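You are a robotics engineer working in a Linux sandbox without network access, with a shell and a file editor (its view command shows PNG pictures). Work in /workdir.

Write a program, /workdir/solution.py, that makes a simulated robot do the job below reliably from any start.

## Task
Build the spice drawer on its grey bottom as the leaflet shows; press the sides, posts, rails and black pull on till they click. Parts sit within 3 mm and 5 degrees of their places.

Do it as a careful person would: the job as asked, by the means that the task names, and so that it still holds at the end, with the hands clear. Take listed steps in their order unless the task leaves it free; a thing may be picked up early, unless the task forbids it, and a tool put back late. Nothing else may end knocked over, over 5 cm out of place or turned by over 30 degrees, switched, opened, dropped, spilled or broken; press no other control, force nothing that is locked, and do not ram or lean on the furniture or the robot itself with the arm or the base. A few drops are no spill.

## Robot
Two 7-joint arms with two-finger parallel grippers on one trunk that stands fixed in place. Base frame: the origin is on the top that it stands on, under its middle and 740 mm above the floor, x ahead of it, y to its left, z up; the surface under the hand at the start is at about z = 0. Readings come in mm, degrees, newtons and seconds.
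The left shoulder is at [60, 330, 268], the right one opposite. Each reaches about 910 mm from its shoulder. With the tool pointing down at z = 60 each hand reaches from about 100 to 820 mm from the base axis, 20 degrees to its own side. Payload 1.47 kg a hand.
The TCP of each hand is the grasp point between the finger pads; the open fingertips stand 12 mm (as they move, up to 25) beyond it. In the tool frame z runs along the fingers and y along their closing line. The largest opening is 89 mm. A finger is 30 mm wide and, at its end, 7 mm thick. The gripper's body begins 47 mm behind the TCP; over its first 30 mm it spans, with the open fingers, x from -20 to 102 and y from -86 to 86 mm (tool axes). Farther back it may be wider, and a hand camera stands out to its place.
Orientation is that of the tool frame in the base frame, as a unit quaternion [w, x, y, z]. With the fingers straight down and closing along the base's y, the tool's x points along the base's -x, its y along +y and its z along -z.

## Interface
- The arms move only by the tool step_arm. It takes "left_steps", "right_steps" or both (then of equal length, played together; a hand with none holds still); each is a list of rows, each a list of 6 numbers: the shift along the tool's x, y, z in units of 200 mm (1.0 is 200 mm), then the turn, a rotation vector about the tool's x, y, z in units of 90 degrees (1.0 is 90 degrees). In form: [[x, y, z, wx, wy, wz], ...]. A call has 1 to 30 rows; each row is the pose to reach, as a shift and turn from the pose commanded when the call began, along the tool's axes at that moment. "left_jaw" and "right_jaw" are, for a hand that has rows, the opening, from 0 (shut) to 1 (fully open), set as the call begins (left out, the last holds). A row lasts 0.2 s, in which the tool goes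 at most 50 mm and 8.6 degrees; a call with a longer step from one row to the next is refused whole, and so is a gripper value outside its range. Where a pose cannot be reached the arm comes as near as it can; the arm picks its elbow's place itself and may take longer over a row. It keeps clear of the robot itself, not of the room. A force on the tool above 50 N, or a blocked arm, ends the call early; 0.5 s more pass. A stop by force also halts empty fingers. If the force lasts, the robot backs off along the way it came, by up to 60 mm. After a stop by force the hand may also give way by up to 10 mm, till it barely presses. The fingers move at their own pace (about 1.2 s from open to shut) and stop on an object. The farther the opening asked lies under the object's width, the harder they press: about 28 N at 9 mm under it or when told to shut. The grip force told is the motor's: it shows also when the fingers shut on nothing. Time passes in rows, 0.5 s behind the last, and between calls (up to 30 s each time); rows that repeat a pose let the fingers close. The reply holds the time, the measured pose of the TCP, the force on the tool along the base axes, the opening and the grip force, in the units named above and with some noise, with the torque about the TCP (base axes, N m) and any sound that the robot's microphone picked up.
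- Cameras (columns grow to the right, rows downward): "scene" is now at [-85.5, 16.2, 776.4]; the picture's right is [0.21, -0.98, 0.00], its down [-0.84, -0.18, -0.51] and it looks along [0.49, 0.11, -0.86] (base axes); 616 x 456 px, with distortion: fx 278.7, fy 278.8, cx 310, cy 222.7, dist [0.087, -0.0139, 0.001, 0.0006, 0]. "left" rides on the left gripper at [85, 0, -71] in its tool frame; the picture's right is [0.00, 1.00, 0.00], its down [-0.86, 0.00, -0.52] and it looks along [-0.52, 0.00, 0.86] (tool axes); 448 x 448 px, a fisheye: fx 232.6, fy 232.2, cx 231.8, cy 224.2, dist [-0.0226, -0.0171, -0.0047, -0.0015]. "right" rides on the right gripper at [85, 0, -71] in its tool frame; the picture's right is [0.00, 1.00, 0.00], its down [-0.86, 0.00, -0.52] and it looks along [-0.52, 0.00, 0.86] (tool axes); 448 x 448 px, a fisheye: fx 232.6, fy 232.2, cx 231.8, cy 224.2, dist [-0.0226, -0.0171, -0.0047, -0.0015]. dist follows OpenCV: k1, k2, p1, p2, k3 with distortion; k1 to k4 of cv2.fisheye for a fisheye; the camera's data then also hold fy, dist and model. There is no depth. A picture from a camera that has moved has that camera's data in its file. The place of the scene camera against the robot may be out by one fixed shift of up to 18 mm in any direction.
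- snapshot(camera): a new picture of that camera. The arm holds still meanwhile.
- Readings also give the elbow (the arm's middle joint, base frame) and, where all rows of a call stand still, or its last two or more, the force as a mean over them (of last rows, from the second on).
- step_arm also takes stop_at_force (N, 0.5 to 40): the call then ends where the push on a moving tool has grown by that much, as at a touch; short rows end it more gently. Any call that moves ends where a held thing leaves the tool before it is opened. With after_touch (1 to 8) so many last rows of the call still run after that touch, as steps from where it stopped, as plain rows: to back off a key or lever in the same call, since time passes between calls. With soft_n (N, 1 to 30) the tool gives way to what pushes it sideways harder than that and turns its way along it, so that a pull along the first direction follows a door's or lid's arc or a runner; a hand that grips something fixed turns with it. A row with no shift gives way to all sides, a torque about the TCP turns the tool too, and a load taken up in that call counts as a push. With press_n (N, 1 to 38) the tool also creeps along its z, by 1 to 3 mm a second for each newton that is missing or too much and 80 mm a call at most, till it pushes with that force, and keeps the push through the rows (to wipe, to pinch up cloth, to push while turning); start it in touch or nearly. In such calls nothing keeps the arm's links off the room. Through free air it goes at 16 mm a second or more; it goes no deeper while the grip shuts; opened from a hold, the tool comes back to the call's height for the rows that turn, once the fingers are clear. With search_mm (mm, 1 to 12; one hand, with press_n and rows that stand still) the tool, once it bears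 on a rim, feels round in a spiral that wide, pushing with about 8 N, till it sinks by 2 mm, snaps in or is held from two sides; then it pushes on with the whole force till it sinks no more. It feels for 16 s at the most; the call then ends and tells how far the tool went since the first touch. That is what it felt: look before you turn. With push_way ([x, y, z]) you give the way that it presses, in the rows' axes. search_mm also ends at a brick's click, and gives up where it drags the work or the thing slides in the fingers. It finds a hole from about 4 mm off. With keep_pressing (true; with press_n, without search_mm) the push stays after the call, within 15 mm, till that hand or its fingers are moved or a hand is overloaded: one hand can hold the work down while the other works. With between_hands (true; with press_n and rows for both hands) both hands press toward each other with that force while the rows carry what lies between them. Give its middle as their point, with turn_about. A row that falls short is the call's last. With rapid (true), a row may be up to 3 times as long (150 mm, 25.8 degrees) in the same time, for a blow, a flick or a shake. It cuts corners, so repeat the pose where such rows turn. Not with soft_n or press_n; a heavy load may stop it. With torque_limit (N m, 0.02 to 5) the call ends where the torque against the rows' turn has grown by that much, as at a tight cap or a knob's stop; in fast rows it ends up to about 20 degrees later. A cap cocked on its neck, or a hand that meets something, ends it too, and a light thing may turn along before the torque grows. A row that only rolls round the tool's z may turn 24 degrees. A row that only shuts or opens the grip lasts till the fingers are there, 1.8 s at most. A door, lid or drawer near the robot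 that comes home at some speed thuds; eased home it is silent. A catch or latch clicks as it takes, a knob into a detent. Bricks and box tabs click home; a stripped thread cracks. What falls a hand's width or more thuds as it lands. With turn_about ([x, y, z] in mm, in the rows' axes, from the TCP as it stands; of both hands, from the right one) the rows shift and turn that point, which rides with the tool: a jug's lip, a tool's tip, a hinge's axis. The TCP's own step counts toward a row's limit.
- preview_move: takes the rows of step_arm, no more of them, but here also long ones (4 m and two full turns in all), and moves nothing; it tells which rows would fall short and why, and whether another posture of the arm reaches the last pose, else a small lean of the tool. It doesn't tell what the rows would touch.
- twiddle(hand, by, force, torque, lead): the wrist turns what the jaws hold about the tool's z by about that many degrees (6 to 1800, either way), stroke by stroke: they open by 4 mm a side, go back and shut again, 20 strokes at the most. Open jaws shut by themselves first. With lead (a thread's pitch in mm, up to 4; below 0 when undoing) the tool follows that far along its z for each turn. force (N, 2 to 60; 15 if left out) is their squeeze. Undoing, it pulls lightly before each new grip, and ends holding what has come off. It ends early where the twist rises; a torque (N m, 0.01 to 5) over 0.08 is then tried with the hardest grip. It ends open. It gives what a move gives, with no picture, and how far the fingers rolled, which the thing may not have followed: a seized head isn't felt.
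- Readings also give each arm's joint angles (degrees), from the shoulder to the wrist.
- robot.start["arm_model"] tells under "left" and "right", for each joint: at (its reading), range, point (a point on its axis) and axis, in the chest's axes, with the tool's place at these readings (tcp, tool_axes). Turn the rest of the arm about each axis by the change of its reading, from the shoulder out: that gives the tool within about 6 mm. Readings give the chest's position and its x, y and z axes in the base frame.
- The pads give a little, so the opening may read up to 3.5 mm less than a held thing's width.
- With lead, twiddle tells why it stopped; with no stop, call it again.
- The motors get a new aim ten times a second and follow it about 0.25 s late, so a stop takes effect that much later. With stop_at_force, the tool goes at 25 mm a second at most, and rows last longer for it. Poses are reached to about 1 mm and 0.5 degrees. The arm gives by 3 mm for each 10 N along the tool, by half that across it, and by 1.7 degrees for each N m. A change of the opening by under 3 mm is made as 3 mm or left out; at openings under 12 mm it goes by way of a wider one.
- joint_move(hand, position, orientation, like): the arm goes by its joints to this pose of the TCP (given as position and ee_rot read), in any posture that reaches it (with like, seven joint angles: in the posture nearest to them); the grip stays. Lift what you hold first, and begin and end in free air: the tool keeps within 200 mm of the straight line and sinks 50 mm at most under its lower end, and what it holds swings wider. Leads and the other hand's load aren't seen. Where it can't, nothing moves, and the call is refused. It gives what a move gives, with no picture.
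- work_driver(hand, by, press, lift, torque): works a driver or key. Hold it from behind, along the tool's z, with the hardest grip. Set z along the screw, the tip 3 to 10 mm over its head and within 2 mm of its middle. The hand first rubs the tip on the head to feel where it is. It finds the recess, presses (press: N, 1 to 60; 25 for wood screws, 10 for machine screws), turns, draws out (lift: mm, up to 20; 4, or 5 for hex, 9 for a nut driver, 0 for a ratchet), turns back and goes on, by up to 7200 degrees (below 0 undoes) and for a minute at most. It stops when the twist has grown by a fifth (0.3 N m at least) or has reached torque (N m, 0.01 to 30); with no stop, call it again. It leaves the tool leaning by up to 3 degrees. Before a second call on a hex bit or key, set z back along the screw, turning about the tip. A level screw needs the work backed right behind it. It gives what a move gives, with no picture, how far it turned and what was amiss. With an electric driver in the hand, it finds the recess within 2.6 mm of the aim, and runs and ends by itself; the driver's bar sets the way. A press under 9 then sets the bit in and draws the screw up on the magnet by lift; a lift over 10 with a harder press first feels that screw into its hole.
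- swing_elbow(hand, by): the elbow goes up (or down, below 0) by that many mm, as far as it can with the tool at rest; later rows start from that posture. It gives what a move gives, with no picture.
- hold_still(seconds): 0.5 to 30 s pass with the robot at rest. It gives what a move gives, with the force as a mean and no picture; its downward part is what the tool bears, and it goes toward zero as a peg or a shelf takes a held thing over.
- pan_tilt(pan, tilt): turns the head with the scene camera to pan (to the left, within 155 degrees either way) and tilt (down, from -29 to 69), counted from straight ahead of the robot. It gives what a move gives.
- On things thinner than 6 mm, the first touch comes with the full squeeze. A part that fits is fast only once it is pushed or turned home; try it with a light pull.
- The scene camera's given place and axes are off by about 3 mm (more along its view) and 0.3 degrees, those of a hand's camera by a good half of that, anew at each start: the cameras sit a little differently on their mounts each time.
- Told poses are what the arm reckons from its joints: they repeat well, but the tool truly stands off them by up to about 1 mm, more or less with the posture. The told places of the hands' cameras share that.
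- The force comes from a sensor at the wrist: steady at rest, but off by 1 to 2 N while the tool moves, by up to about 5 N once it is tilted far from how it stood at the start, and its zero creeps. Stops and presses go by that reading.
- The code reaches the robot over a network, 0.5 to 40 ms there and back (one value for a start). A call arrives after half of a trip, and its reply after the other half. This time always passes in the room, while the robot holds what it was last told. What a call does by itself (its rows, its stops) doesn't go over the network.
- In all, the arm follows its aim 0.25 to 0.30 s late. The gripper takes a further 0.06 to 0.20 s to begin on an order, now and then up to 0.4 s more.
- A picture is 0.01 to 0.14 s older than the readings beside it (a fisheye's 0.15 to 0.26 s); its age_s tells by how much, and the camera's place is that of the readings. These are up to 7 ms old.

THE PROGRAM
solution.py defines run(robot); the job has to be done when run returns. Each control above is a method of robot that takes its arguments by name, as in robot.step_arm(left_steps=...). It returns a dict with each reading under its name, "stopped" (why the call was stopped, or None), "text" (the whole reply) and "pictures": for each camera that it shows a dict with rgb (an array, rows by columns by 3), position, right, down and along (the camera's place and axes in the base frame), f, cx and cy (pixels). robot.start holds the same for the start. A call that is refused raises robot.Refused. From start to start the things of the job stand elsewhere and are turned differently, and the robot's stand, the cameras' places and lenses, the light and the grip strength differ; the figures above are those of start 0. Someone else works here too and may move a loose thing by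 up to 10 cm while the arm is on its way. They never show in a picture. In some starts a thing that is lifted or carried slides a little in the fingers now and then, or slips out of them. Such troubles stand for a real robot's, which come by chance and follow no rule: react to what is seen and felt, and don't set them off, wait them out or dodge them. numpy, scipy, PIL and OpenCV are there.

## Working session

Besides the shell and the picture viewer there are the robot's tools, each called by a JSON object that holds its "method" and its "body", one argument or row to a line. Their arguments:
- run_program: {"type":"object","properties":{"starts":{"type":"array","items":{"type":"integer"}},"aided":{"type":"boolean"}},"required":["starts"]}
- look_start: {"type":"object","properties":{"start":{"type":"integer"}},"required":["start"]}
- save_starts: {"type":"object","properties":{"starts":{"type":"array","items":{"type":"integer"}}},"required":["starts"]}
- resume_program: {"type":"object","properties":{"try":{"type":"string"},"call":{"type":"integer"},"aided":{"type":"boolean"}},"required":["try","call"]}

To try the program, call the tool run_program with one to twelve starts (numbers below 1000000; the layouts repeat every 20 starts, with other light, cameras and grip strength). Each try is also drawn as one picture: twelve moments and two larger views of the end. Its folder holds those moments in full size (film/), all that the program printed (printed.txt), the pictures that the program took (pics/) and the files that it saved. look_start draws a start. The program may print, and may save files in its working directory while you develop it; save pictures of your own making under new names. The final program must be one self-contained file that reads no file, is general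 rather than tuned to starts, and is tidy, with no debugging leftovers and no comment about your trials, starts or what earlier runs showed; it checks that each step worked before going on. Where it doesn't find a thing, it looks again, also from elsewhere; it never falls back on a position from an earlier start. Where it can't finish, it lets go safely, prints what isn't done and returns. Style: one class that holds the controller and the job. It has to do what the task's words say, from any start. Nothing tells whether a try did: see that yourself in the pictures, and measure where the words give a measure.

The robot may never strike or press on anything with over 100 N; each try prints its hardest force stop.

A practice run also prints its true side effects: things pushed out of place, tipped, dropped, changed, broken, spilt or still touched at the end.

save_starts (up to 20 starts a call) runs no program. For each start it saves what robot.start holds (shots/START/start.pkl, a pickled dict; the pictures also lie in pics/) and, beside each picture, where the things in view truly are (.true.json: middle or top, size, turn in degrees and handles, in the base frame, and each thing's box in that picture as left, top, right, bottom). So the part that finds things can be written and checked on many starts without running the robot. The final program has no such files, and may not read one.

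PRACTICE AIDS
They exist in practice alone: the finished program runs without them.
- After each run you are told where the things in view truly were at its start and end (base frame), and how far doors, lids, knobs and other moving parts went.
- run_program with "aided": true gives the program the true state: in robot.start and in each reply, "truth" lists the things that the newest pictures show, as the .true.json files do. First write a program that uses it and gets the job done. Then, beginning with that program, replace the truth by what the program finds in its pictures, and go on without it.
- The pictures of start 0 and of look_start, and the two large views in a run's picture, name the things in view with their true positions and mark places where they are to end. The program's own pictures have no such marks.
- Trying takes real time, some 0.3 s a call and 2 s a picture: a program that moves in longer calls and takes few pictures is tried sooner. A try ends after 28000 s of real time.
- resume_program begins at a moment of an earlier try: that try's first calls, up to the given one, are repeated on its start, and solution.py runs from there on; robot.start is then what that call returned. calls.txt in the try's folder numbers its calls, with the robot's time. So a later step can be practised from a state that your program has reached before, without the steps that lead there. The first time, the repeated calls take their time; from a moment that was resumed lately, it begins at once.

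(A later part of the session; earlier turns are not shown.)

```bash
cd /workdir; sed -n 800,1160p dev/sol.py
```

```text
        raise RuntimeError('the grey bottom is not to be seen')

    def calibrate(self, hand):
        """Finds how the camera sits on the hand, by looking at the bottom from two heights and both ways round.

        The arms do not quite agree on where things are, so each keeps its own place of the drawer.
        """
        drawer = self.drawer[hand]
        self.travel(hand, drawer @ pose(z=200) @ DOWN, FULL_OPENING)
        views = [self.look(hand)]
        low = drawer @ pose(z=120) @ DOWN
        for yaw in (-90, 90):
            self.go(hand, low, turned(low, yaw), hold=2)
            views.append(self.look(hand))
        self.go(hand, low)
        for reach in (7, 0):
            span = reach, reach, reach / 2, 0, 0, 0
            fits = [fit(view, BOTTOM.strokes, drawer, span, (5, 5, 4, 0.3, 0.3, 1), []) for view in views]
            self.sightings[hand] = [(view, f, drawer, False) for view, f in zip(views, fits) if f.score > 0.5]
            if len(self.sightings[hand]) < len(views):
                raise RuntimeError(f'the {hand} camera does not make out the bottom')
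            drawer = drawer @ self.solve_mount(hand)
        self.kit[hand] = self.drawer[hand] = drawer

    def solve_mount(self, hand):
        """Sets the camera's mount to what explains its sightings best; returns the bottom's shift that goes with it."""
        def misses(x):
            errors = [x[:6] * [0.3, 0.3, 0.3, 8, 8, 8], x[9:]]
            for view, f, T, in_hand in self.sightings[hand]:
                T = T @ (pose(x[9], 0, x[10]) if in_hand else pose(x[6], x[7], yaw=x[8]))
                uv = project(view, moved(T, f.strokes[:, 3]), view.told @ pose(*x[:6]))
                errors.append(((uv - f.seen) * f.normal).sum(1) * np.sqrt(f.trust))
            return np.concatenate(errors)

        x = least_squares(misses, np.zeros(11), loss='soft_l1').x
        self.mount[hand] = pose(*x[:6])
        for view, *_ in self.sightings[hand]:
            view.eye = view.told @ self.mount[hand]
        return pose(x[6], x[7], yaw=x[8])

    def built(self, names=('',)):
        """The edges of the bottom and of the parts that are in, as far as their names match."""
        pieces = [('bottom', BOTTOM.strokes)] + [(p.name, moved(p.seat, p.shape.strokes)) for p in self.parts if p.done]
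        return np.concatenate([strokes for name, strokes in pieces if any(n in name for n in names)])

    def see_drawer(self, view, part):
        """Measures the drawer anew, and most closely the parts that the given one goes into."""
        solids = self.solids(view.hand)
        whole = fit(view, self.built(), self.drawer[view.hand], (3, 3, 0, 0, 0, 0.6), (2, 2, 0.6, 0.05, 0.05, 0.4), solids)
        if whole.score < 0.5:
            return None
        self.drawer[view.hand] = at_height(levelled(whole.pose), BOTTOM_TOP)
        close = fit(view, self.built(part.guides), whole.pose, [0] * 6, (0.4, 0.4, 0.1, 0, 0, 0.08), solids)
        return levelled((close if close.score > 0.5 else whole).pose @ part.seat)

    def calibrate_on(self, part):
        """A part between the pads shows where they are in the picture, which the bottom alone cannot."""
        view = self.look(part.hand)
        T = view.tool @ inv(part.grip)
        f = fit(view, part.shape.strokes, T, (2, 1.5, 0, 0, 0, 0), (1.5, 0.7, 0.3, 0, 0.1, 0.2), [(T, part.shape.boxes)])
        if f.score > 0.6:
            self.sightings[view.hand].append((view, f, T, True))
            self.solve_mount(view.hand)

    def locate(self, part):
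        """Looks for a part in its rack, from a second side if need be; tells whether it is there."""
        fits, spin = [], part.shape is not POST
        for x, z, yaw in ((0 if spin else -60, 70, 8), (-25, 95, -12)):
            self.travel(part.hand, turned(pose(x, 0, z) @ part.home @ part.grip, yaw), part.width + 16)
            view = self.look(part.hand)
            fits.append(fit(view, part.shape.strokes, part.home, (5, 3, 0, 0, 0, spin), (3, 2, 0.5, 0, 0, spin),
                            self.solids(part.hand, part) + [(part.home, part.shape.boxes)]))
            if fits[-1].score > 0.6:
                break
        best = max(fits, key=lambda f: f.score)
        if best.score > 0.45:
            part.home = part.place = levelled(best.pose)
        return best.score > 0.45

    # Handling

    def seat(self, part):
        return self.drawer[part.hand] @ part.seat

    def choose_grip(self, part):
        """The tool's pose on the part: upright, or leaning where the arm would else be cramped."""
        grips = [pose(part.grasp[0], 0, part.grasp[1] + 0.26 * abs(lean), pitch=lean) @ DOWN for lean in (0, 8, -8, 15, -15, 22)]
        return min(grips, key=lambda G: cramp(part.hand, np.array([part.home, self.seat(part)]) @ G).max())

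    def grip(self, part):
        """Brings the open fingers over the part in its rack and shuts them; tells whether they have got it.

        If that pulls the hand sideways, the rack is not quite where it seemed, and the hand gives way.
        """
        hand, T = part.hand, part.home @ part.grip
        if self.go(hand, T, step=5, stop_at_force=8):
            self.tare(hand)
            self.set_jaw(hand, 0)
        if not self.holding(part):
            self.set_jaw(hand, part.width + 16)
            self.go(hand, raised(T, 40))
            return False
        slip = (self.tool(hand) - T)[:3, 3] @ part.home[:3, :3]
        self.held, part.grip = part, pose(slip[0], 0, slip[2]) @ part.grip
        if norm(self.load(hand)[:2]) > 3:
            part.home = part.home @ pose(y=slip[1])
            self.go(hand, part.home @ part.grip)
        return True

    def pick(self, part):
        """Takes the part out of its rack."""
        hand = part.hand
        self.straighten(hand)
        part.grip = self.choose_grip(part)
        if not self.locate(part):
            return False
        self.go(hand, raised(part.home @ part.grip, 27))
        if not self.grip(part):
            return False
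        self.go(hand, raised(self.aim[hand], 16), step=8)
        if len(self.sightings[hand]) == 3 and self.holding(part):
            self.calibrate_on(part)
        return True

    def holding(self, part):
        return (2 if part.shape is POST else part.width - 2.5) < self.reply[f'{part.hand}_width'] < part.width + 2.5

    def safe_height(self, part):
        """The height at which the hand carries the part well clear of everything."""
        tops = [p.place[2, 3] for p in self.parts if p.done]
        return max(tops + [BOTTOM_TOP + 56]) + 35 - part.shape.boxes[:, 2].min() + part.grip[2, 3]

    def present(self, part, height):
        """Carries the part to its seat at that height and looks; returns the seat, or None if the part has slipped out.

        A post is kept outside the walls meanwhile, as the fingers could not get it out of a compartment.
        """
        hand = part.hand
        aside = 30 * SIGN[hand] if part.shape is POST else 20 if min(part.seat[:2, 3]) < -100 else -20
        for shift, rise, yaw in ((aside, 26, 6), (-aside / 2, 45, -8), (aside, 80, 12)):
            rise += part.gates[0].height + 8 * (part.shape is FRONT)
            self.travel(hand, turned(raised(self.seat(part) @ pose(y=shift) @ part.grip, rise), yaw), height=height)
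            height = 0
            if not self.holding(part):
                return None
            seat = self.see_drawer(self.look(hand), part)
            if seat is not None:
                return seat
        raise RuntimeError('the drawer is not to be made out')

    def feel(self, part, seat, gate, ends):
        """Puts the two ends of the part's leading edge at these offsets from the gate; returns the forces on them."""
        hand = part.hand
        _, yaw, rise = np.degrees((ends[1] - ends[0]) / (2 * gate.half))
        edge = seat @ pose(*ends.mean(0) + (0, 0, gate.height + gate.edge), pitch=-rise, yaw=yaw)
        self.go(hand, edge @ pose(z=-gate.edge) @ part.grip)
        load = self.load(hand)
        torque = (1000 * load[3:] + np.cross(self.aim[hand][:3, 3] - edge[:3, 3], load[:3])) @ edge[:3, :3]
        return load[:3] @ edge[:3, :3] / 2 + np.outer((-1, 1), (0, torque[2], -torque[1])) / (2 * gate.half)

    def note_bearing(self, part, seat, gate, x):
        """The part bears on the gate's rim at x. If it seems to be elsewhere, it has turned or slid in the pads."""
        point = moved(inv(seat) @ self.tool(part.hand) @ inv(part.grip), np.array([x, 0, gate.edge]))
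        lever = x - part.grip[0, 3]
        share = (gate.height + gate.edge - point[2]) / (lever ** 2 + 50 ** 2)
        part.grip = part.grip @ pose(z=PAD_MIDDLE + share * 50 ** 2, pitch=-math.degrees(share * lever)) @ pose(z=-PAD_MIDDLE)

    def lower(self, part, seat, gate, ends, lead, creep=0):
        """Takes the lead ends 5 mm into the gate, rubbing them about on its rim for as long as they bear.

        The part gives way to what guides it. With each rub it also creeps endwise, till it meets a wall.
        """
        give = np.array([0.25, 0.2 + gate.half / 300, 0.15 + gate.half / 200])
        start, rubs, step = ends.mean(0), iter(gate.rubs), 2.2
        ends[lead, 1:] = start[1], -1.1
        while True:
            forces = self.feel(part, seat, gate, ends)
            _, across, up = forces[lead].sum(0)
            ends[:, 0] += give[0] * forces[:, 0].sum()
            ends[:, 1] += give[1] * (forces[:, 1] - forces[:, 1].clip(-0.25, 0.25))
            if up > max(0.7 / give[2], abs(across)):
                rub = next(rubs, None)
                if rub is None:
                    return False
                self.note_bearing(part, seat, gate, np.clip(forces[lead, 2] @ ENDS[lead] / up, -1, 1) * gate.half)
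                ends[:, 0] = start[0] + rub[0] if rub[0] else np.clip(ends[:, 0] + creep, -9, 9)
                ends[lead, 1:], step = (start[1] + rub[1], -1.1), 1.1
            elif ends[lead[0], 2] > -4.5:
                ends[lead, 2] -= step
            else:
                return True

    def feel_through(self, part, seat, gate, first):
        """Works the part past a gate; returns the seat as it was felt, or None if the way in was not found.

        Between two walls, the first end goes in short of its wall and is then slid toward it to make room for the other.
        """
        outward = ENDS[first]
        ends = np.array([[-outward * gate.short, 0, 6.0]] * 2)
        if not self.lower(part, seat, gate, ends, [first] if gate.short else [0, 1]):
            return None
        if gate.short:
            ends[:, 0] = outward * 0.1
            if not self.lower(part, seat, gate, ends, [1 - first], outward * 0.45):
                return None
            ends[:, 0] -= np.clip(ends[:, 0], *sorted((0, outward * 0.5)))
        return seat @ pose(*ends.mean(0)[:2], yaw=math.degrees(ENDS @ ends[:, 1] / (2 * gate.half)))

    def peck(self, part, seat, gate):
        """Presses the part down here and there till its chamfers find their way in; returns the seat as it was felt."""
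        hand, height = part.hand, 0
        for rub in gate.rubs:
            T = seat @ pose(*rub, gate.height) @ part.grip
            over = raised(T, 1.5 + np.clip(height, 0, 3))
            self.go(hand, at_height(self.aim[hand], max(over[2, 3], self.aim[hand][2, 3])), over)
            if norm(self.load(hand)[:3]) > 4 or not self.holding(part):
                break
            height = self.press(hand, T, 10, reach=0.75 * gate.height)
            if height < -min(0.62 * gate.height, 6.5):
                return pose(*(self.tool(hand) - seat @ part.grip)[:2, 3]) @ seat
        return None

    def sound(self, part, rim, droops=False):
        """Lowers the part step by step to just over a rim. If it has slid down in the pads, it touches early.

        A part that is held off its middle droops at its far end as it slides.
        """
        hand, T = part.hand, rim @ part.grip
        self.go(hand, raised(T, 21))
        self.go(hand, hold=1)
        self.settle(hand)
        self.tare(hand)
        for height in np.linspace(18, 3, 7):
            self.go(hand, raised(T, height))
            force = self.load(hand)[2]
            if force > 0.9:
                slid = self.tool(hand)[2, 3] - T[2, 3] + 0.2 * force
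                droop = 0.3 * slid * droops
                part.grip = raised(part.grip, slid - 2.5 * droop) @ pose(pitch=-droop)
                self.go(hand, raised(T, slid + 4), raised(rim @ part.grip, 4), hold=1)
                break
        self.settle(hand)
        self.tare(hand)

    def insert(self, part, seat, first):
        """Brings the part down to just over its seat; returns the seat as it was felt, or None if it does not go.

        A part that is deep in its slots and lands a little early has slid in the pads.
        """
        rim = pose(-3 * max(1, part.gates[0].short) * ENDS[first], 2.5 * (part.shape is FRONT), part.gates[0].height)
        self.sound(part, seat @ rim, droops=part.shape is WALNUT and first == 1)
        if part.clicks:
            return self.peck(part, seat, part.gates[0])
        for gate, below in zip(part.gates, [g.height for g in part.gates[1:]] + [0]):
            seat = self.feel_through(part, seat, gate, first) if self.holding(part) else None
            if seat is None:
                return None
            if not self.go(part.hand, raised(seat @ part.grip, below + 2.5), step=5, stop_at_force=7):
                early = (self.tool(part.hand) - seat @ part.grip)[2, 3]
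                if early > 12:
                    return None
                part.grip = raised(part.grip, early)
        return seat

    def press(self, hand, T, limit, reach=16, slant=SLANTS[0], listen=False):
        """Presses down at T, harder and harder; returns the height over T that the tool got to, and ends pressing lightly.

        It stops at the force limit, at the reach, when the grip slips, or, if it listens, at a snap.
        The arm gives outward as it presses, so it is aimed inward by as much.
        """
        inward = SHOULDER[hand] - T[:2, 3]
        inward = inward * 0.19 / norm(inward) + slant / 6.7
        trim, force, depth, since = np.zeros(2), 0.0, -0.5, len(self.heard)
        while force < limit - 1 and (depth < reach or force > 3) and depth < reach + limit / 1.9 + 4:
            more = min(4 + force, 7, limit - force)
            depth += more / 1.9
            if not self.go(hand, pose(*inward * (force + more * min(1, 0.3 + force / 3)) + trim, -depth) @ T, step=1.9):
                break
            load = self.load(hand)
            slipping = force > 12 and load[2] < force + 0.2 * more - 0.5
            trim, force = trim + 0.08 * (load[:2] + slant * load[2]), max(load[2], 0.0)
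            if slipping or listen and self.heard[since:][-1:] == ['snap']:
                break
        height = self.tool(hand)[2, 3]
        if force > 5:
            self.go(hand, pose(*inward * 4 + trim / 2) @ at_height(T, height - 2), step=4)
        return height - T[2, 3]

    def reseat(self, part):
        """Grips a side whose pegs have jumped onto the rims of their holes, between two dividers, and rubs them in again."""
        hand = part.hand
        part.home, part.grasp = raised(part.place, 6), (28, 4)
        part.grip = self.choose_grip(part)
        self.travel(hand, raised(part.home @ part.grip, 27), part.width + 16)
        if self.grip(part):
            for rub in RINGS:
                T = part.place @ pose(*rub, 6) @ part.grip
                self.go(hand, raised(T, 1), hold=1)
                if self.press(hand, T, 10, reach=5) < -3.5:
                    break
            self.let_go(part, part.place)

    def push_home(self, part, force, aside=0):
        """Presses a part on with the shut fingertips, which take more force than the grip does; tells whether it snapped.

        For as long as it springs open again, it is pressed at other spots and slants.
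        """
        hand, since = part.hand, len(self.heard)
        lean = pose(*-part.grip[:3, 3]) @ part.grip
        tips = pose(z=FINGERTIPS + 15 * abs(lean[2, 0]) + 5) @ lean
        covered = any(p.done and p.shape is RAIL and part.name in p.guides for p in self.parts)
        spots = [x for x in part.clicks if x > 120 or not covered]
        for x, slant in itertools.islice(zip(itertools.cycle(spots), itertools.cycle(SLANTS)), 8):
            T = part.place @ pose(x + 2 * aside, 7 * (part.shape is PULL) + aside) @ tips
            near, latest = norm((self.aim[hand] - T)[:2, 3]) < 10, len(self.heard)
            self.travel(hand, raised(T, 4), 0, height=0 if near else BOTTOM_TOP + 135)
            self.tare(hand)
            height = self.press(hand, T, force, slant=slant, listen=True)
            self.go(hand, raised(T, 6), hold=2)
            if height > -1 and part.done and 'bottom' in part.guides:
                self.reseat(part)
                break
            if self.heard[latest:][-1:] != ['pop'] or part.shape is RAIL or part.shape is PULL:
                break
        return 'snap' in self.heard[since:]

    def fasten(self):
        """Presses on again whatever has sprung open as the work went on; tells whether all joints are closed.

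        The sides spring open most easily and are tried first. Each round presses harder and takes in more parts.
        """
        fastened = [part for part in self.parts if part.done and part.clicks]
        railed = [part.hand for part in fastened if part.shape is RAIL]
        sides = [part for part in fastened if 'bottom' in part.guides]
        posts = [part for part in fastened if part.shape is POST and part.hand not in railed]
        tops = [part for part in fastened if part.shape is RAIL or part.shape is PULL]
        rounds = (sides, 14), (posts, 18), (sides, 20), (tops, 45), (sides, 14), (posts, 35), (sides, 32), (sides, 20)
        for parts, force in rounds:
            for part in parts:
                if self.joints() < len(fastened):
                    self.push_home(part, force)
        return self.joints() >= len(fastened)

    def check(self, part):
        """Looks whether the part sits where it belongs."""
        for rise, yaw in ((75, 8), (110, -10)):
            self.travel(part.hand, turned(raised(self.seat(part) @ part.grip, rise), yaw), part.width + 14, height=0)
            view = self.look(part.hand)
            seat = self.see_drawer(view, part)
            if seat is not None:
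                f = fit(view, part.shape.strokes, seat, (2, 2, 0, 0, 0, 0), (1.5, 1.5, 1, 0, 0.5, 0.4), self.solids(part.hand))
                if f.score > 0.5 and norm(f.pose[:3, 3] - seat[:3, 3]) < 3:
                    return True
        return False

    def put_back(self, part):
        """Stands the held part in its rack again and lets go. A rail rests more safely across the dividers' empty racks."""
        hand, rim = part.hand, min(12, part.gates[0].height)
        if part.shape is RAIL:
            part.home = self.drawer[hand] @ RAIL_REST[hand]
        self.travel(hand, raised(part.home @ part.grip, rim + 50), height=self.safe_height(part) + 25)
```

```bash
cd /workdir; sed -n 1160,1513p dev/sol.py
```

```text
        self.travel(hand, raised(part.home @ part.grip, rim + 50), height=self.safe_height(part) + 25)
        self.sound(part, part.home @ pose(0, 3.5, rim))
        self.peck(part, part.home, Gate(rim))
        self.go(hand, raised(part.home @ part.grip, -4), step=3, stop_at_force=6)
        self.let_go(part, part.home)

    def let_go(self, part, place):
        self.set_jaw(part.hand, part.width + 14)
        self.held, part.place = None, place
        self.go(part.hand, raised(self.aim[part.hand], 40))

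    def withdraw(self, hand, height):
        """Lifts a part out again, rocking it where it sticks lest the frame come along; tells whether it came freely."""
        start = self.aim[hand]
        for rock in (0, 4, -4, 8, -8, 12, -12):
            self.go(hand, at_height(start, self.aim[hand][2, 3]) @ pose(pitch=rock))
            if self.go(hand, at_height(self.aim[hand], height), step=2.5, stop_at_force=5):
                return rock == 0
        raise RuntimeError('a part is stuck half way in')

    def bring_in(self, part, first):
        """Takes the held part to its seat, presses it down and lets go; tells whether it got there."""
        hand = part.hand
        for first, height in ((first, self.safe_height(part)), (1 - first, 0)):
            seen = self.present(part, height) if self.holding(part) else None
            if seen is None:
                return False
            seat = self.insert(part, seen, first)
            if seat is not None:
                self.go(hand, raised(seat @ part.grip, 1.5))
                self.press(hand, raised(seat @ part.grip, 0.5), 18 if part.clicks else 5, listen='bottom' in part.guides)
                self.let_go(part, seat)
                return True
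            jammed = self.reply['stopped']
            if not self.withdraw(hand, (seen @ part.grip)[2, 3] + part.gates[0].height + 24) or jammed:
                break
        return False

    # Getting back a part that has slipped out

    def orbit(self, hand, spot, relief):
        """Views from four sides of what lies under a spot; the hand stays over the kit and clear of the shoulders."""
        drawer, views = self.drawer[hand], []
        T = off_shoulders(pose(*moved(drawer, moved(inv(drawer), spot).clip((-180, -450, 0), (90, 450, 999)))) @ DOWN)
        with contextlib.suppress(RuntimeError, self.robot.Refused):
            self.travel(hand, raised(T, max(0, 55 - clearance(relief, T[None, :3, 3], 40))), 0)
            T = self.aim[hand]
            for yaw in (105, 35, -35, -105):
                if self.go(hand, T @ pose(yaw=yaw), hold=2):
                    views.append(self.look(hand))
            self.go(hand, T)
        return views

    def hunt(self, part, case):
        """Looks about for a part, and again from close by wherever it seems to lie; returns its pose and the relief.

        A find has to show more clearly the farther it is from the hand and from where the part was last held,
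        and the more often its place has been tried in vain, and less so as the hunt goes on.
        """
        hand, form, drawer = part.hand, part.shape, self.drawer[part.hand]
        self.rise(hand, 200)
        solids = [(drawer, KIT), (np.eye(4), TRUNK)] + self.solids(hand, part)
        places, views, spots, finds = [part.home, self.seat(part)], [], [], []
        relief = survey(solids, [(T @ form.core, form.half[None, :, None] * ENDS) for T in places], drawer, case.tried)
        starts = [case.next] * int(norm(case.next - case.last) > 40) + [case.last]
        around = case.last + [(-110, 0), (130, 0), (0, 160 * SIGN[hand]), (0, -160 * SIGN[hand])]
        for xy in (*starts, part.home[:2, 3] + (60, 60 * SIGN[hand]), drawer[:2, 3], *around):
            spots.append(np.r_[xy, 200])
            for closer in range(4):
                for view in self.orbit(hand, spots[-1], relief):
                    mark_edges(view, solids, [(drawer, BEYOND), (np.eye(4), TRUNK)])
                    views = views[-15:] + [view]
                if not views:
                    break
                found = search_near(form, views, relief, search_about(form, views, relief, spots) + places, case.heading)
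                middle = (found.pose @ form.core)[:3, 3]
                if closer and norm(middle[:2] - spots[-1][:2]) < 30:
                    found = search_near(form, views[-4 if form is POST else -8:], relief, [found.pose], case.heading)
                    doubt = norm(middle[:2] - starts, axis=1).min() / 3000 + 0.02 * vain_tries(form, relief, found.pose)
                    finds.append((found.share - doubt, found.pose))
                    share, place = max(finds, key=lambda find: find[0])
                    if share > 0.47 - 0.035 * len(finds):
                        return place, relief
                    break
                floor = middle[2] - clearance(relief, middle[None], 40)
                spots.append(np.r_[middle[:2], max(100, max(floor, middle[2]) + 2 * form.half[1:].max() + 50)])
        raise RuntimeError(f'the {part.name} is not to be found')

    def drag(self, hand, plan):
        """Drags a part along with the shut fingertips pressed on it."""
        self.travel(hand, raised(plan.pose, 30), 0)
        if not self.go(hand, raised(plan.pose, -8), step=5, stop_at_force=4):
            self.go(hand, raised(self.aim[hand], -4))
            self.go(hand, pose(*plan.shift) @ self.aim[hand], step=5, stop_at_force=20)
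        self.go(hand, raised(self.aim[hand], 40))

    def snatch(self, part, grasp, case):
        """Makes the grasp and lifts the part; tells whether the hand has got it, and nothing else.

        Fingers that shut on nothing count much against the place.
        """
        def got_it(slant):
            least, most = (-grasp.width, 1.2) if part.shape is POST else (-7, 4 + 25 * slant)
            return self.gripping(hand) and least < self.reply[f'{hand}_width'] - grasp.width < most

        hand, T, above = part.hand, grasp.pose, raised(grasp.before, 40)
        self.travel(hand, above, grasp.opening)
        self.go(hand, grasp.before, T, step=5, stop_at_force=5)
        short = -(inv(T) @ self.tool(hand))[2, 3]
        part.grip = grasp.grip @ pose(z=-short)
        if short < grasp.depth - 1:
            self.set_jaw(hand, 0)
            if got_it(grasp.slant):
                T = self.aim[hand]
                if self.go(hand, raised(T, 60), step=5, stop_at_force=20) and got_it(grasp.slant / 4):
                    return True
                self.go(hand, T, step=5, stop_at_force=8)
            elif not self.gripping(hand):
                case.tried += case.tried[-1:] * 2
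            self.set_jaw(hand, grasp.opening)
        self.go(hand, self.aim[hand] @ pose(z=min(0, short - grasp.depth - 4)), above)
        return False

    def hang(self, part, station, lean):
        """Holds the part on end at the station, for the other hand to take from above; tells whether that has got it."""
        hand, other, form = part.hand, OTHER[part.hand], part.shape
        self.travel(hand, pose(380, 60 * SIGN[hand], 330) @ DOWN, height=330)
        if not self.gripping(hand):
            return False
        self.swing(hand, station @ pose(pitch=-lean), STATION_POSTURE)
        core = self.tool(hand) @ inv(part.grip) @ form.core
        top = core[:3, 3] + core[:3, 0] * np.sign(core[2, 0]) * form.half[0]
        yaw = 0 if form is POST else (SIGN[hand] * math.degrees(math.atan2(core[1, 2], core[0, 2])) + 45) % 180 - 45
        fingers = moved(self.tool(hand), np.array([-18, 0, FINGERTIPS]))
        T = pose(*top[:2], max(top[2] + 3, fingers[2] + FINGERTIPS), yaw=SIGN[hand] * yaw) @ DOWN
        self.set_jaw(other, part.width + 40)
        self.unwind(other, raised(T, 50))
        if self.go(other, T, step=5, stop_at_force=6):
            self.set_jaw(other, 0)
        if not self.gripping(other):
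            self.set_jaw(other, part.width + 40)
            self.go(other, raised(T, 50))
            self.unwind(other, self.parking(other))
            return False
        part.grip = inv(self.tool(hand) @ inv(part.grip)) @ self.tool(other)
        self.set_jaw(hand, FULL_OPENING)
        self.go(hand, self.aim[hand] @ pose(z=-90), station @ pose(-20, 0, -110))
        return self.gripping(other)

    def take_over(self, part, station):
        """Looks at the hanging part from all sides, has it turned top first and takes it in the usual grip."""
        hand, other, form = part.hand, OTHER[part.hand], part.shape
        hung = pose(*station[:3, 3] + (0, 0, form.half[0])) @ DOWN
        views = []
        self.go(other, turned(hung, 45 * SIGN[hand]))
        for yaw in (-70, 15, 100, 185):
            self.go(other, turned(hung, yaw * SIGN[hand]), hold=2)
            view, (tool, fingers) = self.look(hand), self.fingers(other)
            view.eye, view.fingers = inv(tool) @ view.eye, (inv(tool) @ view.tool, view.fingers[1])
            mark_edges(view, [(np.eye(4), fingers)])
            views.append(view)
        guess = inv(part.grip)
        found = search_near(form, views, None, [guess] * 3, guess[:3, 0], (5, 3, 1.5, 1))
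        if found.share < 0.4 or not self.gripping(other):
            return False
        place = pinched(form, by_its_holes(views, found.pose) if form is RAIL else found.pose)
        part.grip = self.choose_grip(part) @ pose(yaw=180 * (place[2, 0] < 0))
        T = station @ inv(place @ part.grip)
        self.go(other, turned(hung, 45 * SIGN[hand]))
        self.go(other, T, hold=2)
        self.go(hand, station @ pose(z=-45), jaws={hand: part.width + 24})
        if self.go(hand, station, step=5, stop_at_force=6):
            self.set_jaw(hand, 0)
        if not self.holding(part):
            self.set_jaw(hand, FULL_OPENING)
            self.go(hand, self.aim[hand] @ pose(z=-45), station @ pose(-20, 0, -110))
            return False
        self.set_jaw(other, part.width + 24)
        self.go(other, T @ pose(z=-50))
        self.unwind(other, self.parking(other))
        return True

    def rerack(self, part, lean):
        """Stands a part that is held anyhow in its rack, by way of the other hand.

        That hand keeps a post, which hangs upright in it, and stands it in a hole that both hands reach.
        The front needs no second hand if it is held by its top edge, where it would be too heavy to hold out sideways.
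        """
        hand, other = part.hand, OTHER[part.hand]
        station = pose(380, 0, 300, pitch=90, yaw=-90 * SIGN[hand])
        if part.shape is FRONT and part.grip[2, 2] < -0.9:
            self.rise(hand, 300)
        elif not self.hang(part, station, lean):
            return False
        elif part.shape is POST:
            self.unwind(hand, self.parking(hand))
            part.hand, part.home = other, self.drawer[other] @ SPARE_HOLE
            part.grip = pose(z=norm((inv(POST.core) @ part.grip)[:3, 3]) - POST.half[0]) @ DOWN
        elif any(self.gripping(other) and self.take_over(part, station) for _ in range(3)):
            self.unwind(hand, pose(380, 60 * SIGN[hand], 330) @ DOWN)
        else:
            return False
        self.unwind(part.hand, at_height(part.home @ part.grip, 300))
        self.held = part
        try:
            self.put_back(part)
            self.rise(part.hand, 250)
            self.unwind(part.hand, pose(*part.home[:2, 3], 250) @ DOWN)
        finally:
            part.hand = hand
        return True

    def lay_down(self, hand, own_side=False):
        """Lowers what the hand holds onto the racks that both hands reach, or those on its own side, and lets go."""
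        drawer = self.drawer[hand]
        T = drawer @ pose(0, math.copysign(260, SIGN[hand] if own_side else -drawer[1, 3]), 290) @ DOWN
        self.park(OTHER[hand])
        self.rise(hand, 280)
        self.unwind(hand, T)
        self.go(hand, at_height(T, 30), step=5, stop_at_force=4)
        self.set_jaw(hand, self.reply[f'{hand}_width'] + 25)
        self.go(hand, T)

    def fetch(self, part, place, relief, case, askew):
        """One try at bringing a part from that place to its rack; tells whether it got there.

        If it lies too close to other things to be gripped well, it is only dragged or lifted into the open.
        If it is merely askew in its rack, it is lifted and set down again.
        """
        grasp = plan_grasp(part, place, relief, case.missed)
        if grasp.cost + 5 * len(case.missed) > 20:
            detour = plan_drag(part, place, relief)
            if detour.cost < min(50, grasp.cost - 5 - 4 * (case.drags - len(case.missed))):
                case.drags += 1
                self.drag(part.hand, detour)
                return False
        case.missed.append(grasp.pose)
        if grasp.cost > 50 or not self.snatch(part, grasp, case):
            return False
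        case.last, case.missed, case.tried, case.drags = None, [], [], 0
        if not askew or part.grip[2, 2] > -0.9:
            return grasp.handy and self.rerack(part, grasp.lean)
        self.held = part
        self.put_back(part)
        return True

    def retrieve(self, part, suspect):
        """Looks for a part and works at it till it stands in its rack; tells if it is on its seat instead.

        One that is nearly in its rack is taken to be the right way round, unless it is suspect. The case keeps where
        the part was last held, where to look next, which way it points, and what was tried in vain.
        """
        hand, form = part.hand, part.shape
        case = Record(last=None, next=None, heading=(self.tool(hand) @ inv(part.grip))[:3, 0], missed=[], tried=[], drags=0)
        self.drawer = dict(self.kit)
        for _ in range(14):
            self.held = None
            if case.last is None:
                case.last = case.next = self.tool(hand)[:2, 3]
            for holder in filter(self.gripping, SIGN):
                self.lay_down(holder, own_side=form is POST and holder == hand)
                case.last = case.next = self.tool(holder)[:2, 3]
            place, relief = self.hunt(part, case)
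            middle = (place @ form.core)[:3, 3]
            standing = form is POST and abs(place[2, 2]) > 0.95
            if standing:
                place = pose(*middle + (0, 0, POST.half[0]))
            to_seat, to_rack = (min((figures(inv(goal) @ T) for T in lookalikes(form, place)), key=lambda q: norm(q[3:]))
                                for goal in (self.seat(part), part.home))
            if np.all(np.abs(to_seat) < (3, 3, 3, 6, 2, 2)):
                part.place = self.seat(part)
                return True
            if standing or not suspect and np.all(np.abs(to_rack) < (25, 3, 3, 45 if form is RAIL else 8, 1.5, 2)):
                part.home = part.place = place if standing else part.home @ pose(to_rack[0])
                return False
            askew = not suspect and form is not RAIL and np.all(np.abs(to_rack) < (30, 12, 18, 20, 12, 12))
            if askew:
                place = part.home @ pose(*to_rack)
            case.next, case.heading = middle[:2], place[:3, 0]
            case.tried.append(middle)
            with contextlib.suppress(RuntimeError, self.robot.Refused):
                if self.fetch(part, place, relief, case, askew):
                    suspect = False
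                    if form is POST:
                        return False
        raise RuntimeError(f'the {part.name} cannot be picked up')

    # The job

    def confirm(self, part, since):
        """Tells whether a part that was let go on its seat is in, and presses it home if it has yet to snap."""
        if part.clicks:
            return 'snap' in self.heard[since:] or any(self.push_home(part, 45, aside) for aside in (0, 2, -2, 4, -4))
        return self.check(part)

    def fit_part(self, part):
        """Gets one part in. After each try that fails, the part is gripped afresh from its rack.

        One that keeps coming back is suspected of being the wrong way round.
        """
        returns = 0
        for attempt in range(7):
            since = len(self.heard)
            if self.pick(part) and self.bring_in(part, 1 - attempt % 2) and self.confirm(part, since):
                break
            racked = self.held is part and self.holding(part)
            if racked:
                self.put_back(part)
                returns += 1
            seated = not (racked and part.shape is POST) and self.retrieve(part, suspect=racked and returns % 3 == 2)
            if seated and (not part.clicks or self.confirm(part, since)):
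                break
            self.fasten()
        else:
            raise RuntimeError(f'the {part.name} does not go in')
        part.done = True

    def build(self):
        for hand in SIGN:
            self.unwind(hand, self.parking(hand))
        self.find_bottom()
        for hand in ('right', 'left'):
            self.calibrate(hand)
        for part in self.parts:
            part.home = part.place = self.drawer[part.hand] @ part.rack
        for part in self.parts:
            self.fit_part(part)
            if part.name in ('right side', 'post 4', 'pull'):
                self.fasten()
        if self.joints() < sum(bool(part.clicks) for part in self.parts):
            raise RuntimeError('a joint does not stay closed')

    def give_up(self, trouble):
        """Says what is not done, and lets go of a held part: into its rack if it can, else onto the kit."""
        missing = ', '.join(part.name for part in self.parts if not part.done)
        print(f'The drawer is not finished: {trouble}. Parts that are not in: {missing or "none"}.')
        with contextlib.suppress(RuntimeError, self.robot.Refused):
            if self.held and self.holding(self.held):
                self.put_back(self.held)
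        for hand in filter(self.gripping, SIGN):
            with contextlib.suppress(RuntimeError, self.robot.Refused):
                self.lay_down(hand)

    def run(self):
        try:
            self.build()
            print('The drawer is built.')
        except (RuntimeError, self.robot.Refused) as trouble:
            self.give_up(trouble)
        self.play({hand: self.way_home(hand) for hand in SIGN})


def run(robot):
    DrawerBuilder(robot).run()
```

```bash
cd /workdir; cat dev/rec.py; echo ------; cat dev/x13.py; echo ------; cat dev/x14.py; echo ------; cat dev/x15.py; echo -----; cat dev/x9.py; ls runs | tail -30
```

```text
# ---- development only
import pickle, sys, time, warnings
warnings.filterwarnings('ignore', 'Gimbal')
np.set_printoptions(precision=2, suppress=True, linewidth=170)
_LOG = open('dev.txt', 'w')
def say(*a): print(*a, file=_LOG, flush=True)
class Rec:
    def __init__(s, r): s.r = r; s.start = r.start; s.Refused = r.Refused; s.f = open('rec.pkl', 'wb'); pickle.dump(r.start, s.f); s.n = 0; s.truth = None
    def __getattr__(s, name):
        def call(**kw):
            out = getattr(s.r, name)(**kw); s.n += 1
            pickle.dump((name, kw, out), s.f); s.f.flush()
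            if out.get('truth'): s.truth = out['truth']
            if out.get('heard'): say('      heard', out['heard'], out.get('time_s'))
            if out.get('stopped'): say('      STOP', out['stopped'])
            if 'out of reach' in out.get('text', ''): say('      SHORT', [l for l in out['text'].split('\n') if 'out of reach' in l])
            return out
        return call
_fit = fit
def fit(view, strokes, T, span, slack, solids):
    f = _fit(view, strokes, T, span, slack, solids)
    who = sys._getframe(1).f_code.co_name
    if who not in ('<listcomp>', 'attempt', 'find_bottom', 'calibrate'): say('   fit', who, figures(inv(T) @ f.pose), '%.2f' % f.score, len(getattr(f, 'hits', ())))
    return f
_near = search_near
def search_near(form, views, relief, guesses, *a):
    f = _near(form, views, relief, guesses, *a); b, part = NOW; C = f.pose @ form.core
    if relief: say('  R   found', figures(inv(b.drawer[part.hand]) @ C).round(), 'share %.2f' % f.share, b.true(part, C[:3, 3]))
    else: say('  R   in hand', figures(inv(guesses[0] @ form.core) @ C).round(1), 'share %.2f' % f.share)
    return f
class Dev(DrawerBuilder):
    def go(s, hand, *a, **k):
        ok = super().go(hand, *a, **k)
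        fr = sys._getframe(1); who = fr.f_code.co_name; l = fr.f_locals
        if who == 'press' and 'height' not in l: say('     #%d press' % s.robot.n, (s.tool(hand) - l['T'])[:3, 3].round(1), s.load(hand)[:3].round(1))
        if who == 'sound' and l.get('height') == 3: say('     #%d insert' % s.robot.n, 'err', figures(s.held.grip @ inv(s.aim[hand]) @ s.tool(hand) @ inv(s.held.grip)), s.load(hand)[:3].round(1))
        return ok
    def feel(s, part, seat, gate, ends):
        o = super().feel(part, seat, gate, ends)
        M = inv(seat) @ s.tool(part.hand) @ inv(part.grip)
        e = moved(M, np.array([[-gate.half, 0, gate.edge], [gate.half, 0, gate.edge]])) - [[-gate.half, 0, gate.edge + gate.height], [gate.half, 0, gate.edge + gate.height]]
        f = lambda a: ' '.join('%4.1f' % v for v in a)
        say('     #%d g%g aim' % (s.robot.n, gate.height), f(np.delete(ends.T.ravel(), 1)), '| is', f(np.delete(e.T.ravel(), 1)), '| F', f(np.r_[o[:, 0].sum(), o.T.ravel()[2:]]))
        return o
    def fit_part(s, part):
        say(part.name, s.reply['time_s'], '#%d' % s.robot.n)
        super().fit_part(part)
        if STOP_AFTER == part.name: raise RuntimeError('dev stop')
    def true(s, part, near):
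        key = next(v for k, v in {'post': 'post', 'side': 'side', 'back': 'back', 'front': 'front', 'oak': 'oak div', 'walnut': 'walnut', 'rail': 'gallery', 'pull': 'pull'}.items() if k in part.name)
        ts = [t for t in s.robot.truth or [] if key in t['name']]
        t = min(ts, key=lambda t: norm(t['centre'] - near)) if ts else None
        return t and 'err %s tilt %s' % ((near - t['centre']).round(1), t['tilt'])
    def pick(s, part):
        ok = super().pick(part)
        if ok and part.name in DROPS and s.holding(part):
            DROPS.remove(part.name); u = DICE.uniform; hand = part.hand
            if u() < FAR:
                T = at_height(s.aim[hand], s.safe_height(part)); s.go(hand, T)
                L = line(T, at_height(s.seat(part) @ part.grip, T[2, 3]), 10); T = L[int(u() * len(L))]
            else:
                T = raised(s.aim[hand], u(10, 110)); s.go(hand, T); k = (T[2, 3] - (part.home @ part.grip)[2, 3]) / 120
                T = pose(u(-15, 15) * k, u(-15, 15) * k) @ T @ pose(roll=u(-20, 20) * k, pitch=u(-6, 6) * k, yaw=u(-10, 10) * k)
            s.go(hand, T); s.set_jaw(hand, FULL_OPENING); say('  R DROPPED', part.name, '#%d' % s.robot.n, figures(inv(part.home @ part.grip) @ T).round())
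        return ok
    def orbit(s, hand, spot, relief):
        r = super().orbit(hand, spot, relief); say('  R orbit #%d' % s.robot.n, moved(inv(s.drawer[hand]), spot).round()); return r
    def hunt(s, part, *a):
        global NOW
        NOW = s, part; return super().hunt(part, *a)
    def snatch(s, part, g, case):
        say('  R grasp #%d cost %.1f w %.0f open %.0f depth %.0f lean %.0f tilt %.0f' % (s.robot.n, g.cost, g.width, g.opening, g.depth, g.lean, np.degrees(np.arccos(-g.pose[2, 2]))), 'mid' * (not g.handy))
        r = super().snatch(part, g, case); say('  R snatch', r, s.reply[part.hand + '_width'], 'short %.1f' % -(inv(g.grip) @ part.grip)[2, 3]); return r
    def hang(s, part, *a):
        r = super().hang(part, *a); say('  R hang', r, '#%d' % s.robot.n, s.reply[OTHER[part.hand] + '_width']); return r
    def take_over(s, part, *a):
        r = super().take_over(part, *a); say('  R take_over', r, '#%d' % s.robot.n, s.reply[part.hand + '_width'], 'reversed' * bool(part.grip[0, 0] < 0)); return r
    def fetch(s, *a):
        try: return super().fetch(*a)
        except Exception as e: say('  R EXC', repr(e)); raise
    def lay_down(s, hand, **k):
        say('  R lay_down', '#%d' % s.robot.n); super().lay_down(hand, **k)
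    def drag(s, hand, p):
        say('  R drag #%d' % s.robot.n, p.shift.round(), 'cost %.1f tilt %.0f' % (p.cost, np.degrees(np.arccos(-p.pose[2, 2])))); super().drag(hand, p)
    def retrieve(s, part, suspect=False):
        t = s.reply['time_s']; say('  R retrieve', part.name, '#%d' % s.robot.n); r = super().retrieve(part, suspect); say('  R retrieved', r, '%.0f s' % (s.reply['time_s'] - t)); return r
    def solve_mount(s, hand):
        r = super().solve_mount(hand); say('   mount', hand, figures(s.mount[hand]), ); return r
    def insert(s, part, seat, first=0):
        r = super().insert(part, seat, first); say('   felt', None if r is None else figures(inv(seat) @ r), 'grip', figures(part.grip @ DOWN)); return r
    def sound(s, part, rim, **k):
        z = part.grip[2, 3]; super().sound(part, rim, **k)
        if part.grip[2, 3] != z: say('   SLID by touch %.1f #%d' % (part.grip[2, 3] - z, s.robot.n))
    def holding(s, part):
        ok = super().holding(part)
        if not ok and s.held is part and sys._getframe(1).f_code.co_name != 'grip':
            say('   NOT HOLDING in', sys._getframe(1).f_code.co_name, s.reply[part.hand + '_width'])
        return ok
    def see_drawer(s, view, part):
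        if s.robot.truth and s.held:
            N = view.tool @ inv(part.grip)
            t = min(s.robot.truth, key=lambda t: norm(np.array(t['centre']) - N[:3, 3] + (0, 0, 20)))
            say('   TRUE', t['name'], moved(inv(N), np.array(t['centre'], float)).round(1), 'tilt', t.get('tilt'))
        return super().see_drawer(view, part)
    def fasten(s):
        say('FASTEN', s.joints(), s.reply['time_s'], '#%d' % s.robot.n); r = super().fasten(); say('   fastened', r, s.joints()); return r
    def check(s, part):
        r = super().check(part)
        if not r: say('   CHECK FAILED')
        return r
    def straighten(s, hand):
        n = s.robot.n; super().straighten(hand)
        if s.robot.n > n: say('   straightened', np.round(s.reply[hand + '_joint angles']))
    def withdraw(s, *a):
        r = super().withdraw(*a)
        if not r: say('   ROCKED #%d' % s.robot.n)
        return r
    def put_back(s, part):
        say('   SET DOWN #%d' % s.robot.n); super().put_back(part)
    def push_home(s, part, *a):
        say('   push_home', part.name, a, 0); return super().push_home(part, *a)
STOP_AFTER = None; DROPS = []; FAR = 0.2; DICE = None
def dice(robot):
    global DICE
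    DICE = np.random.default_rng(int(np.asarray(robot.start['pictures']['scene']['rgb']).sum()))
def run(robot):
    Dev(Rec(robot)).run()
def resumed(robot):
    b = Dev(Rec(robot)); d = pickle.load(open('/workdir/dev/state.pkl', 'rb'))
    for p, q in zip(b.parts, d.pop('parts')): p.__dict__.update(q)
    held = d.pop('held'); b.held = next((p for p in b.parts if p.name == held), None); b.__dict__.update(d)
    return b
def staged(robot, run, name):
    """A builder as it was in an earlier run when it worked on the named part."""
    KS = {2:(305,170),8:(305,170),9:(305,170),14:(305,170),15:(305,170),4:(355,20),19:(355,20),11:(355,70),18:(355,70),12:(305,220),13:(305,20),17:(305,70)}
    K = KS.get(int(run.split('start')[1]) % 20, (355, 120)); b = Dev(Rec(robot))
    b.kit = dict.fromkeys(SIGN, pose(K[0] + 18, K[1], 31)); b.drawer = dict(b.kit)
    for h, v in re.findall(r'mount (\w+) \[(.*)\]', open(f'/workdir/runs/{run}/dev.txt').read()): b.mount[h] = pose(*map(float, v.split()))
    k = [p.name for p in b.parts].index(name)
    for n, p in enumerate(b.parts):
        p.home = p.place = b.drawer[p.hand] @ p.rack; p.grip = b.choose_grip(p)
        if n < k: p.done, p.place = True, b.seat(p); b.heard += ['snap'] * bool(p.clicks)
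    return b, b.parts[k]
------

class Dropper(Dev):
    todo = []
    def present(s, part, height):
        if part.name in s.todo:
            s.todo.remove(part.name); u = DICE.uniform; hand = part.hand
            T = at_height(s.seat(part) @ pose(u(-8, 8), SIGN[hand] * u(18, 45)) @ part.grip, height - u(0, 35)) @ pose(roll=u(-4, 4), pitch=u(-4, 4))
            s.travel(hand, T, height=height); s.set_jaw(hand, FULL_OPENING); say('  R DROPPED', part.name, '#%d' % s.robot.n, figures(inv(s.drawer[hand]) @ T)[:3].round())
            return None
        return super().present(part, height)
------

def run(robot):
    global DICE
    DICE = np.random.default_rng(SEED)
    b, p = staged(robot, RUN, 'post 1'); b.__class__ = Dropper
    posts = [p for p in b.parts if p.shape is POST]; b.todo = [p.name for p in posts]
    try:
        for p in posts: b.fit_part(p)
    except RuntimeError as e: say('FAILED', e); print('FAILED', e)
------

def run(robot):
    dice(robot); b = Dropper(Rec(robot))
    b.todo = ['post %d' % DICE.integers(1, 3), 'post %d' % DICE.integers(3, 5)]; say('plan', b.todo)
    b.run()
-----

def run(robot):
    dice(robot); b = Dev(Rec(robot))
    b.run()
046_start94
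046_start95
046_start96
046_start97
046_start99
047_start210
047_start211
047_start212
047_start213
047_start214
047_start215
047_start216
047_start217
047_start218
047_start219
047_start220
047_start221
048_start215
048_start217
048_start220
048_start221
049_start221
050_start222
050_start223
050_start224
050_start225
050_start229
050_start231
050_start232
050_start233
```

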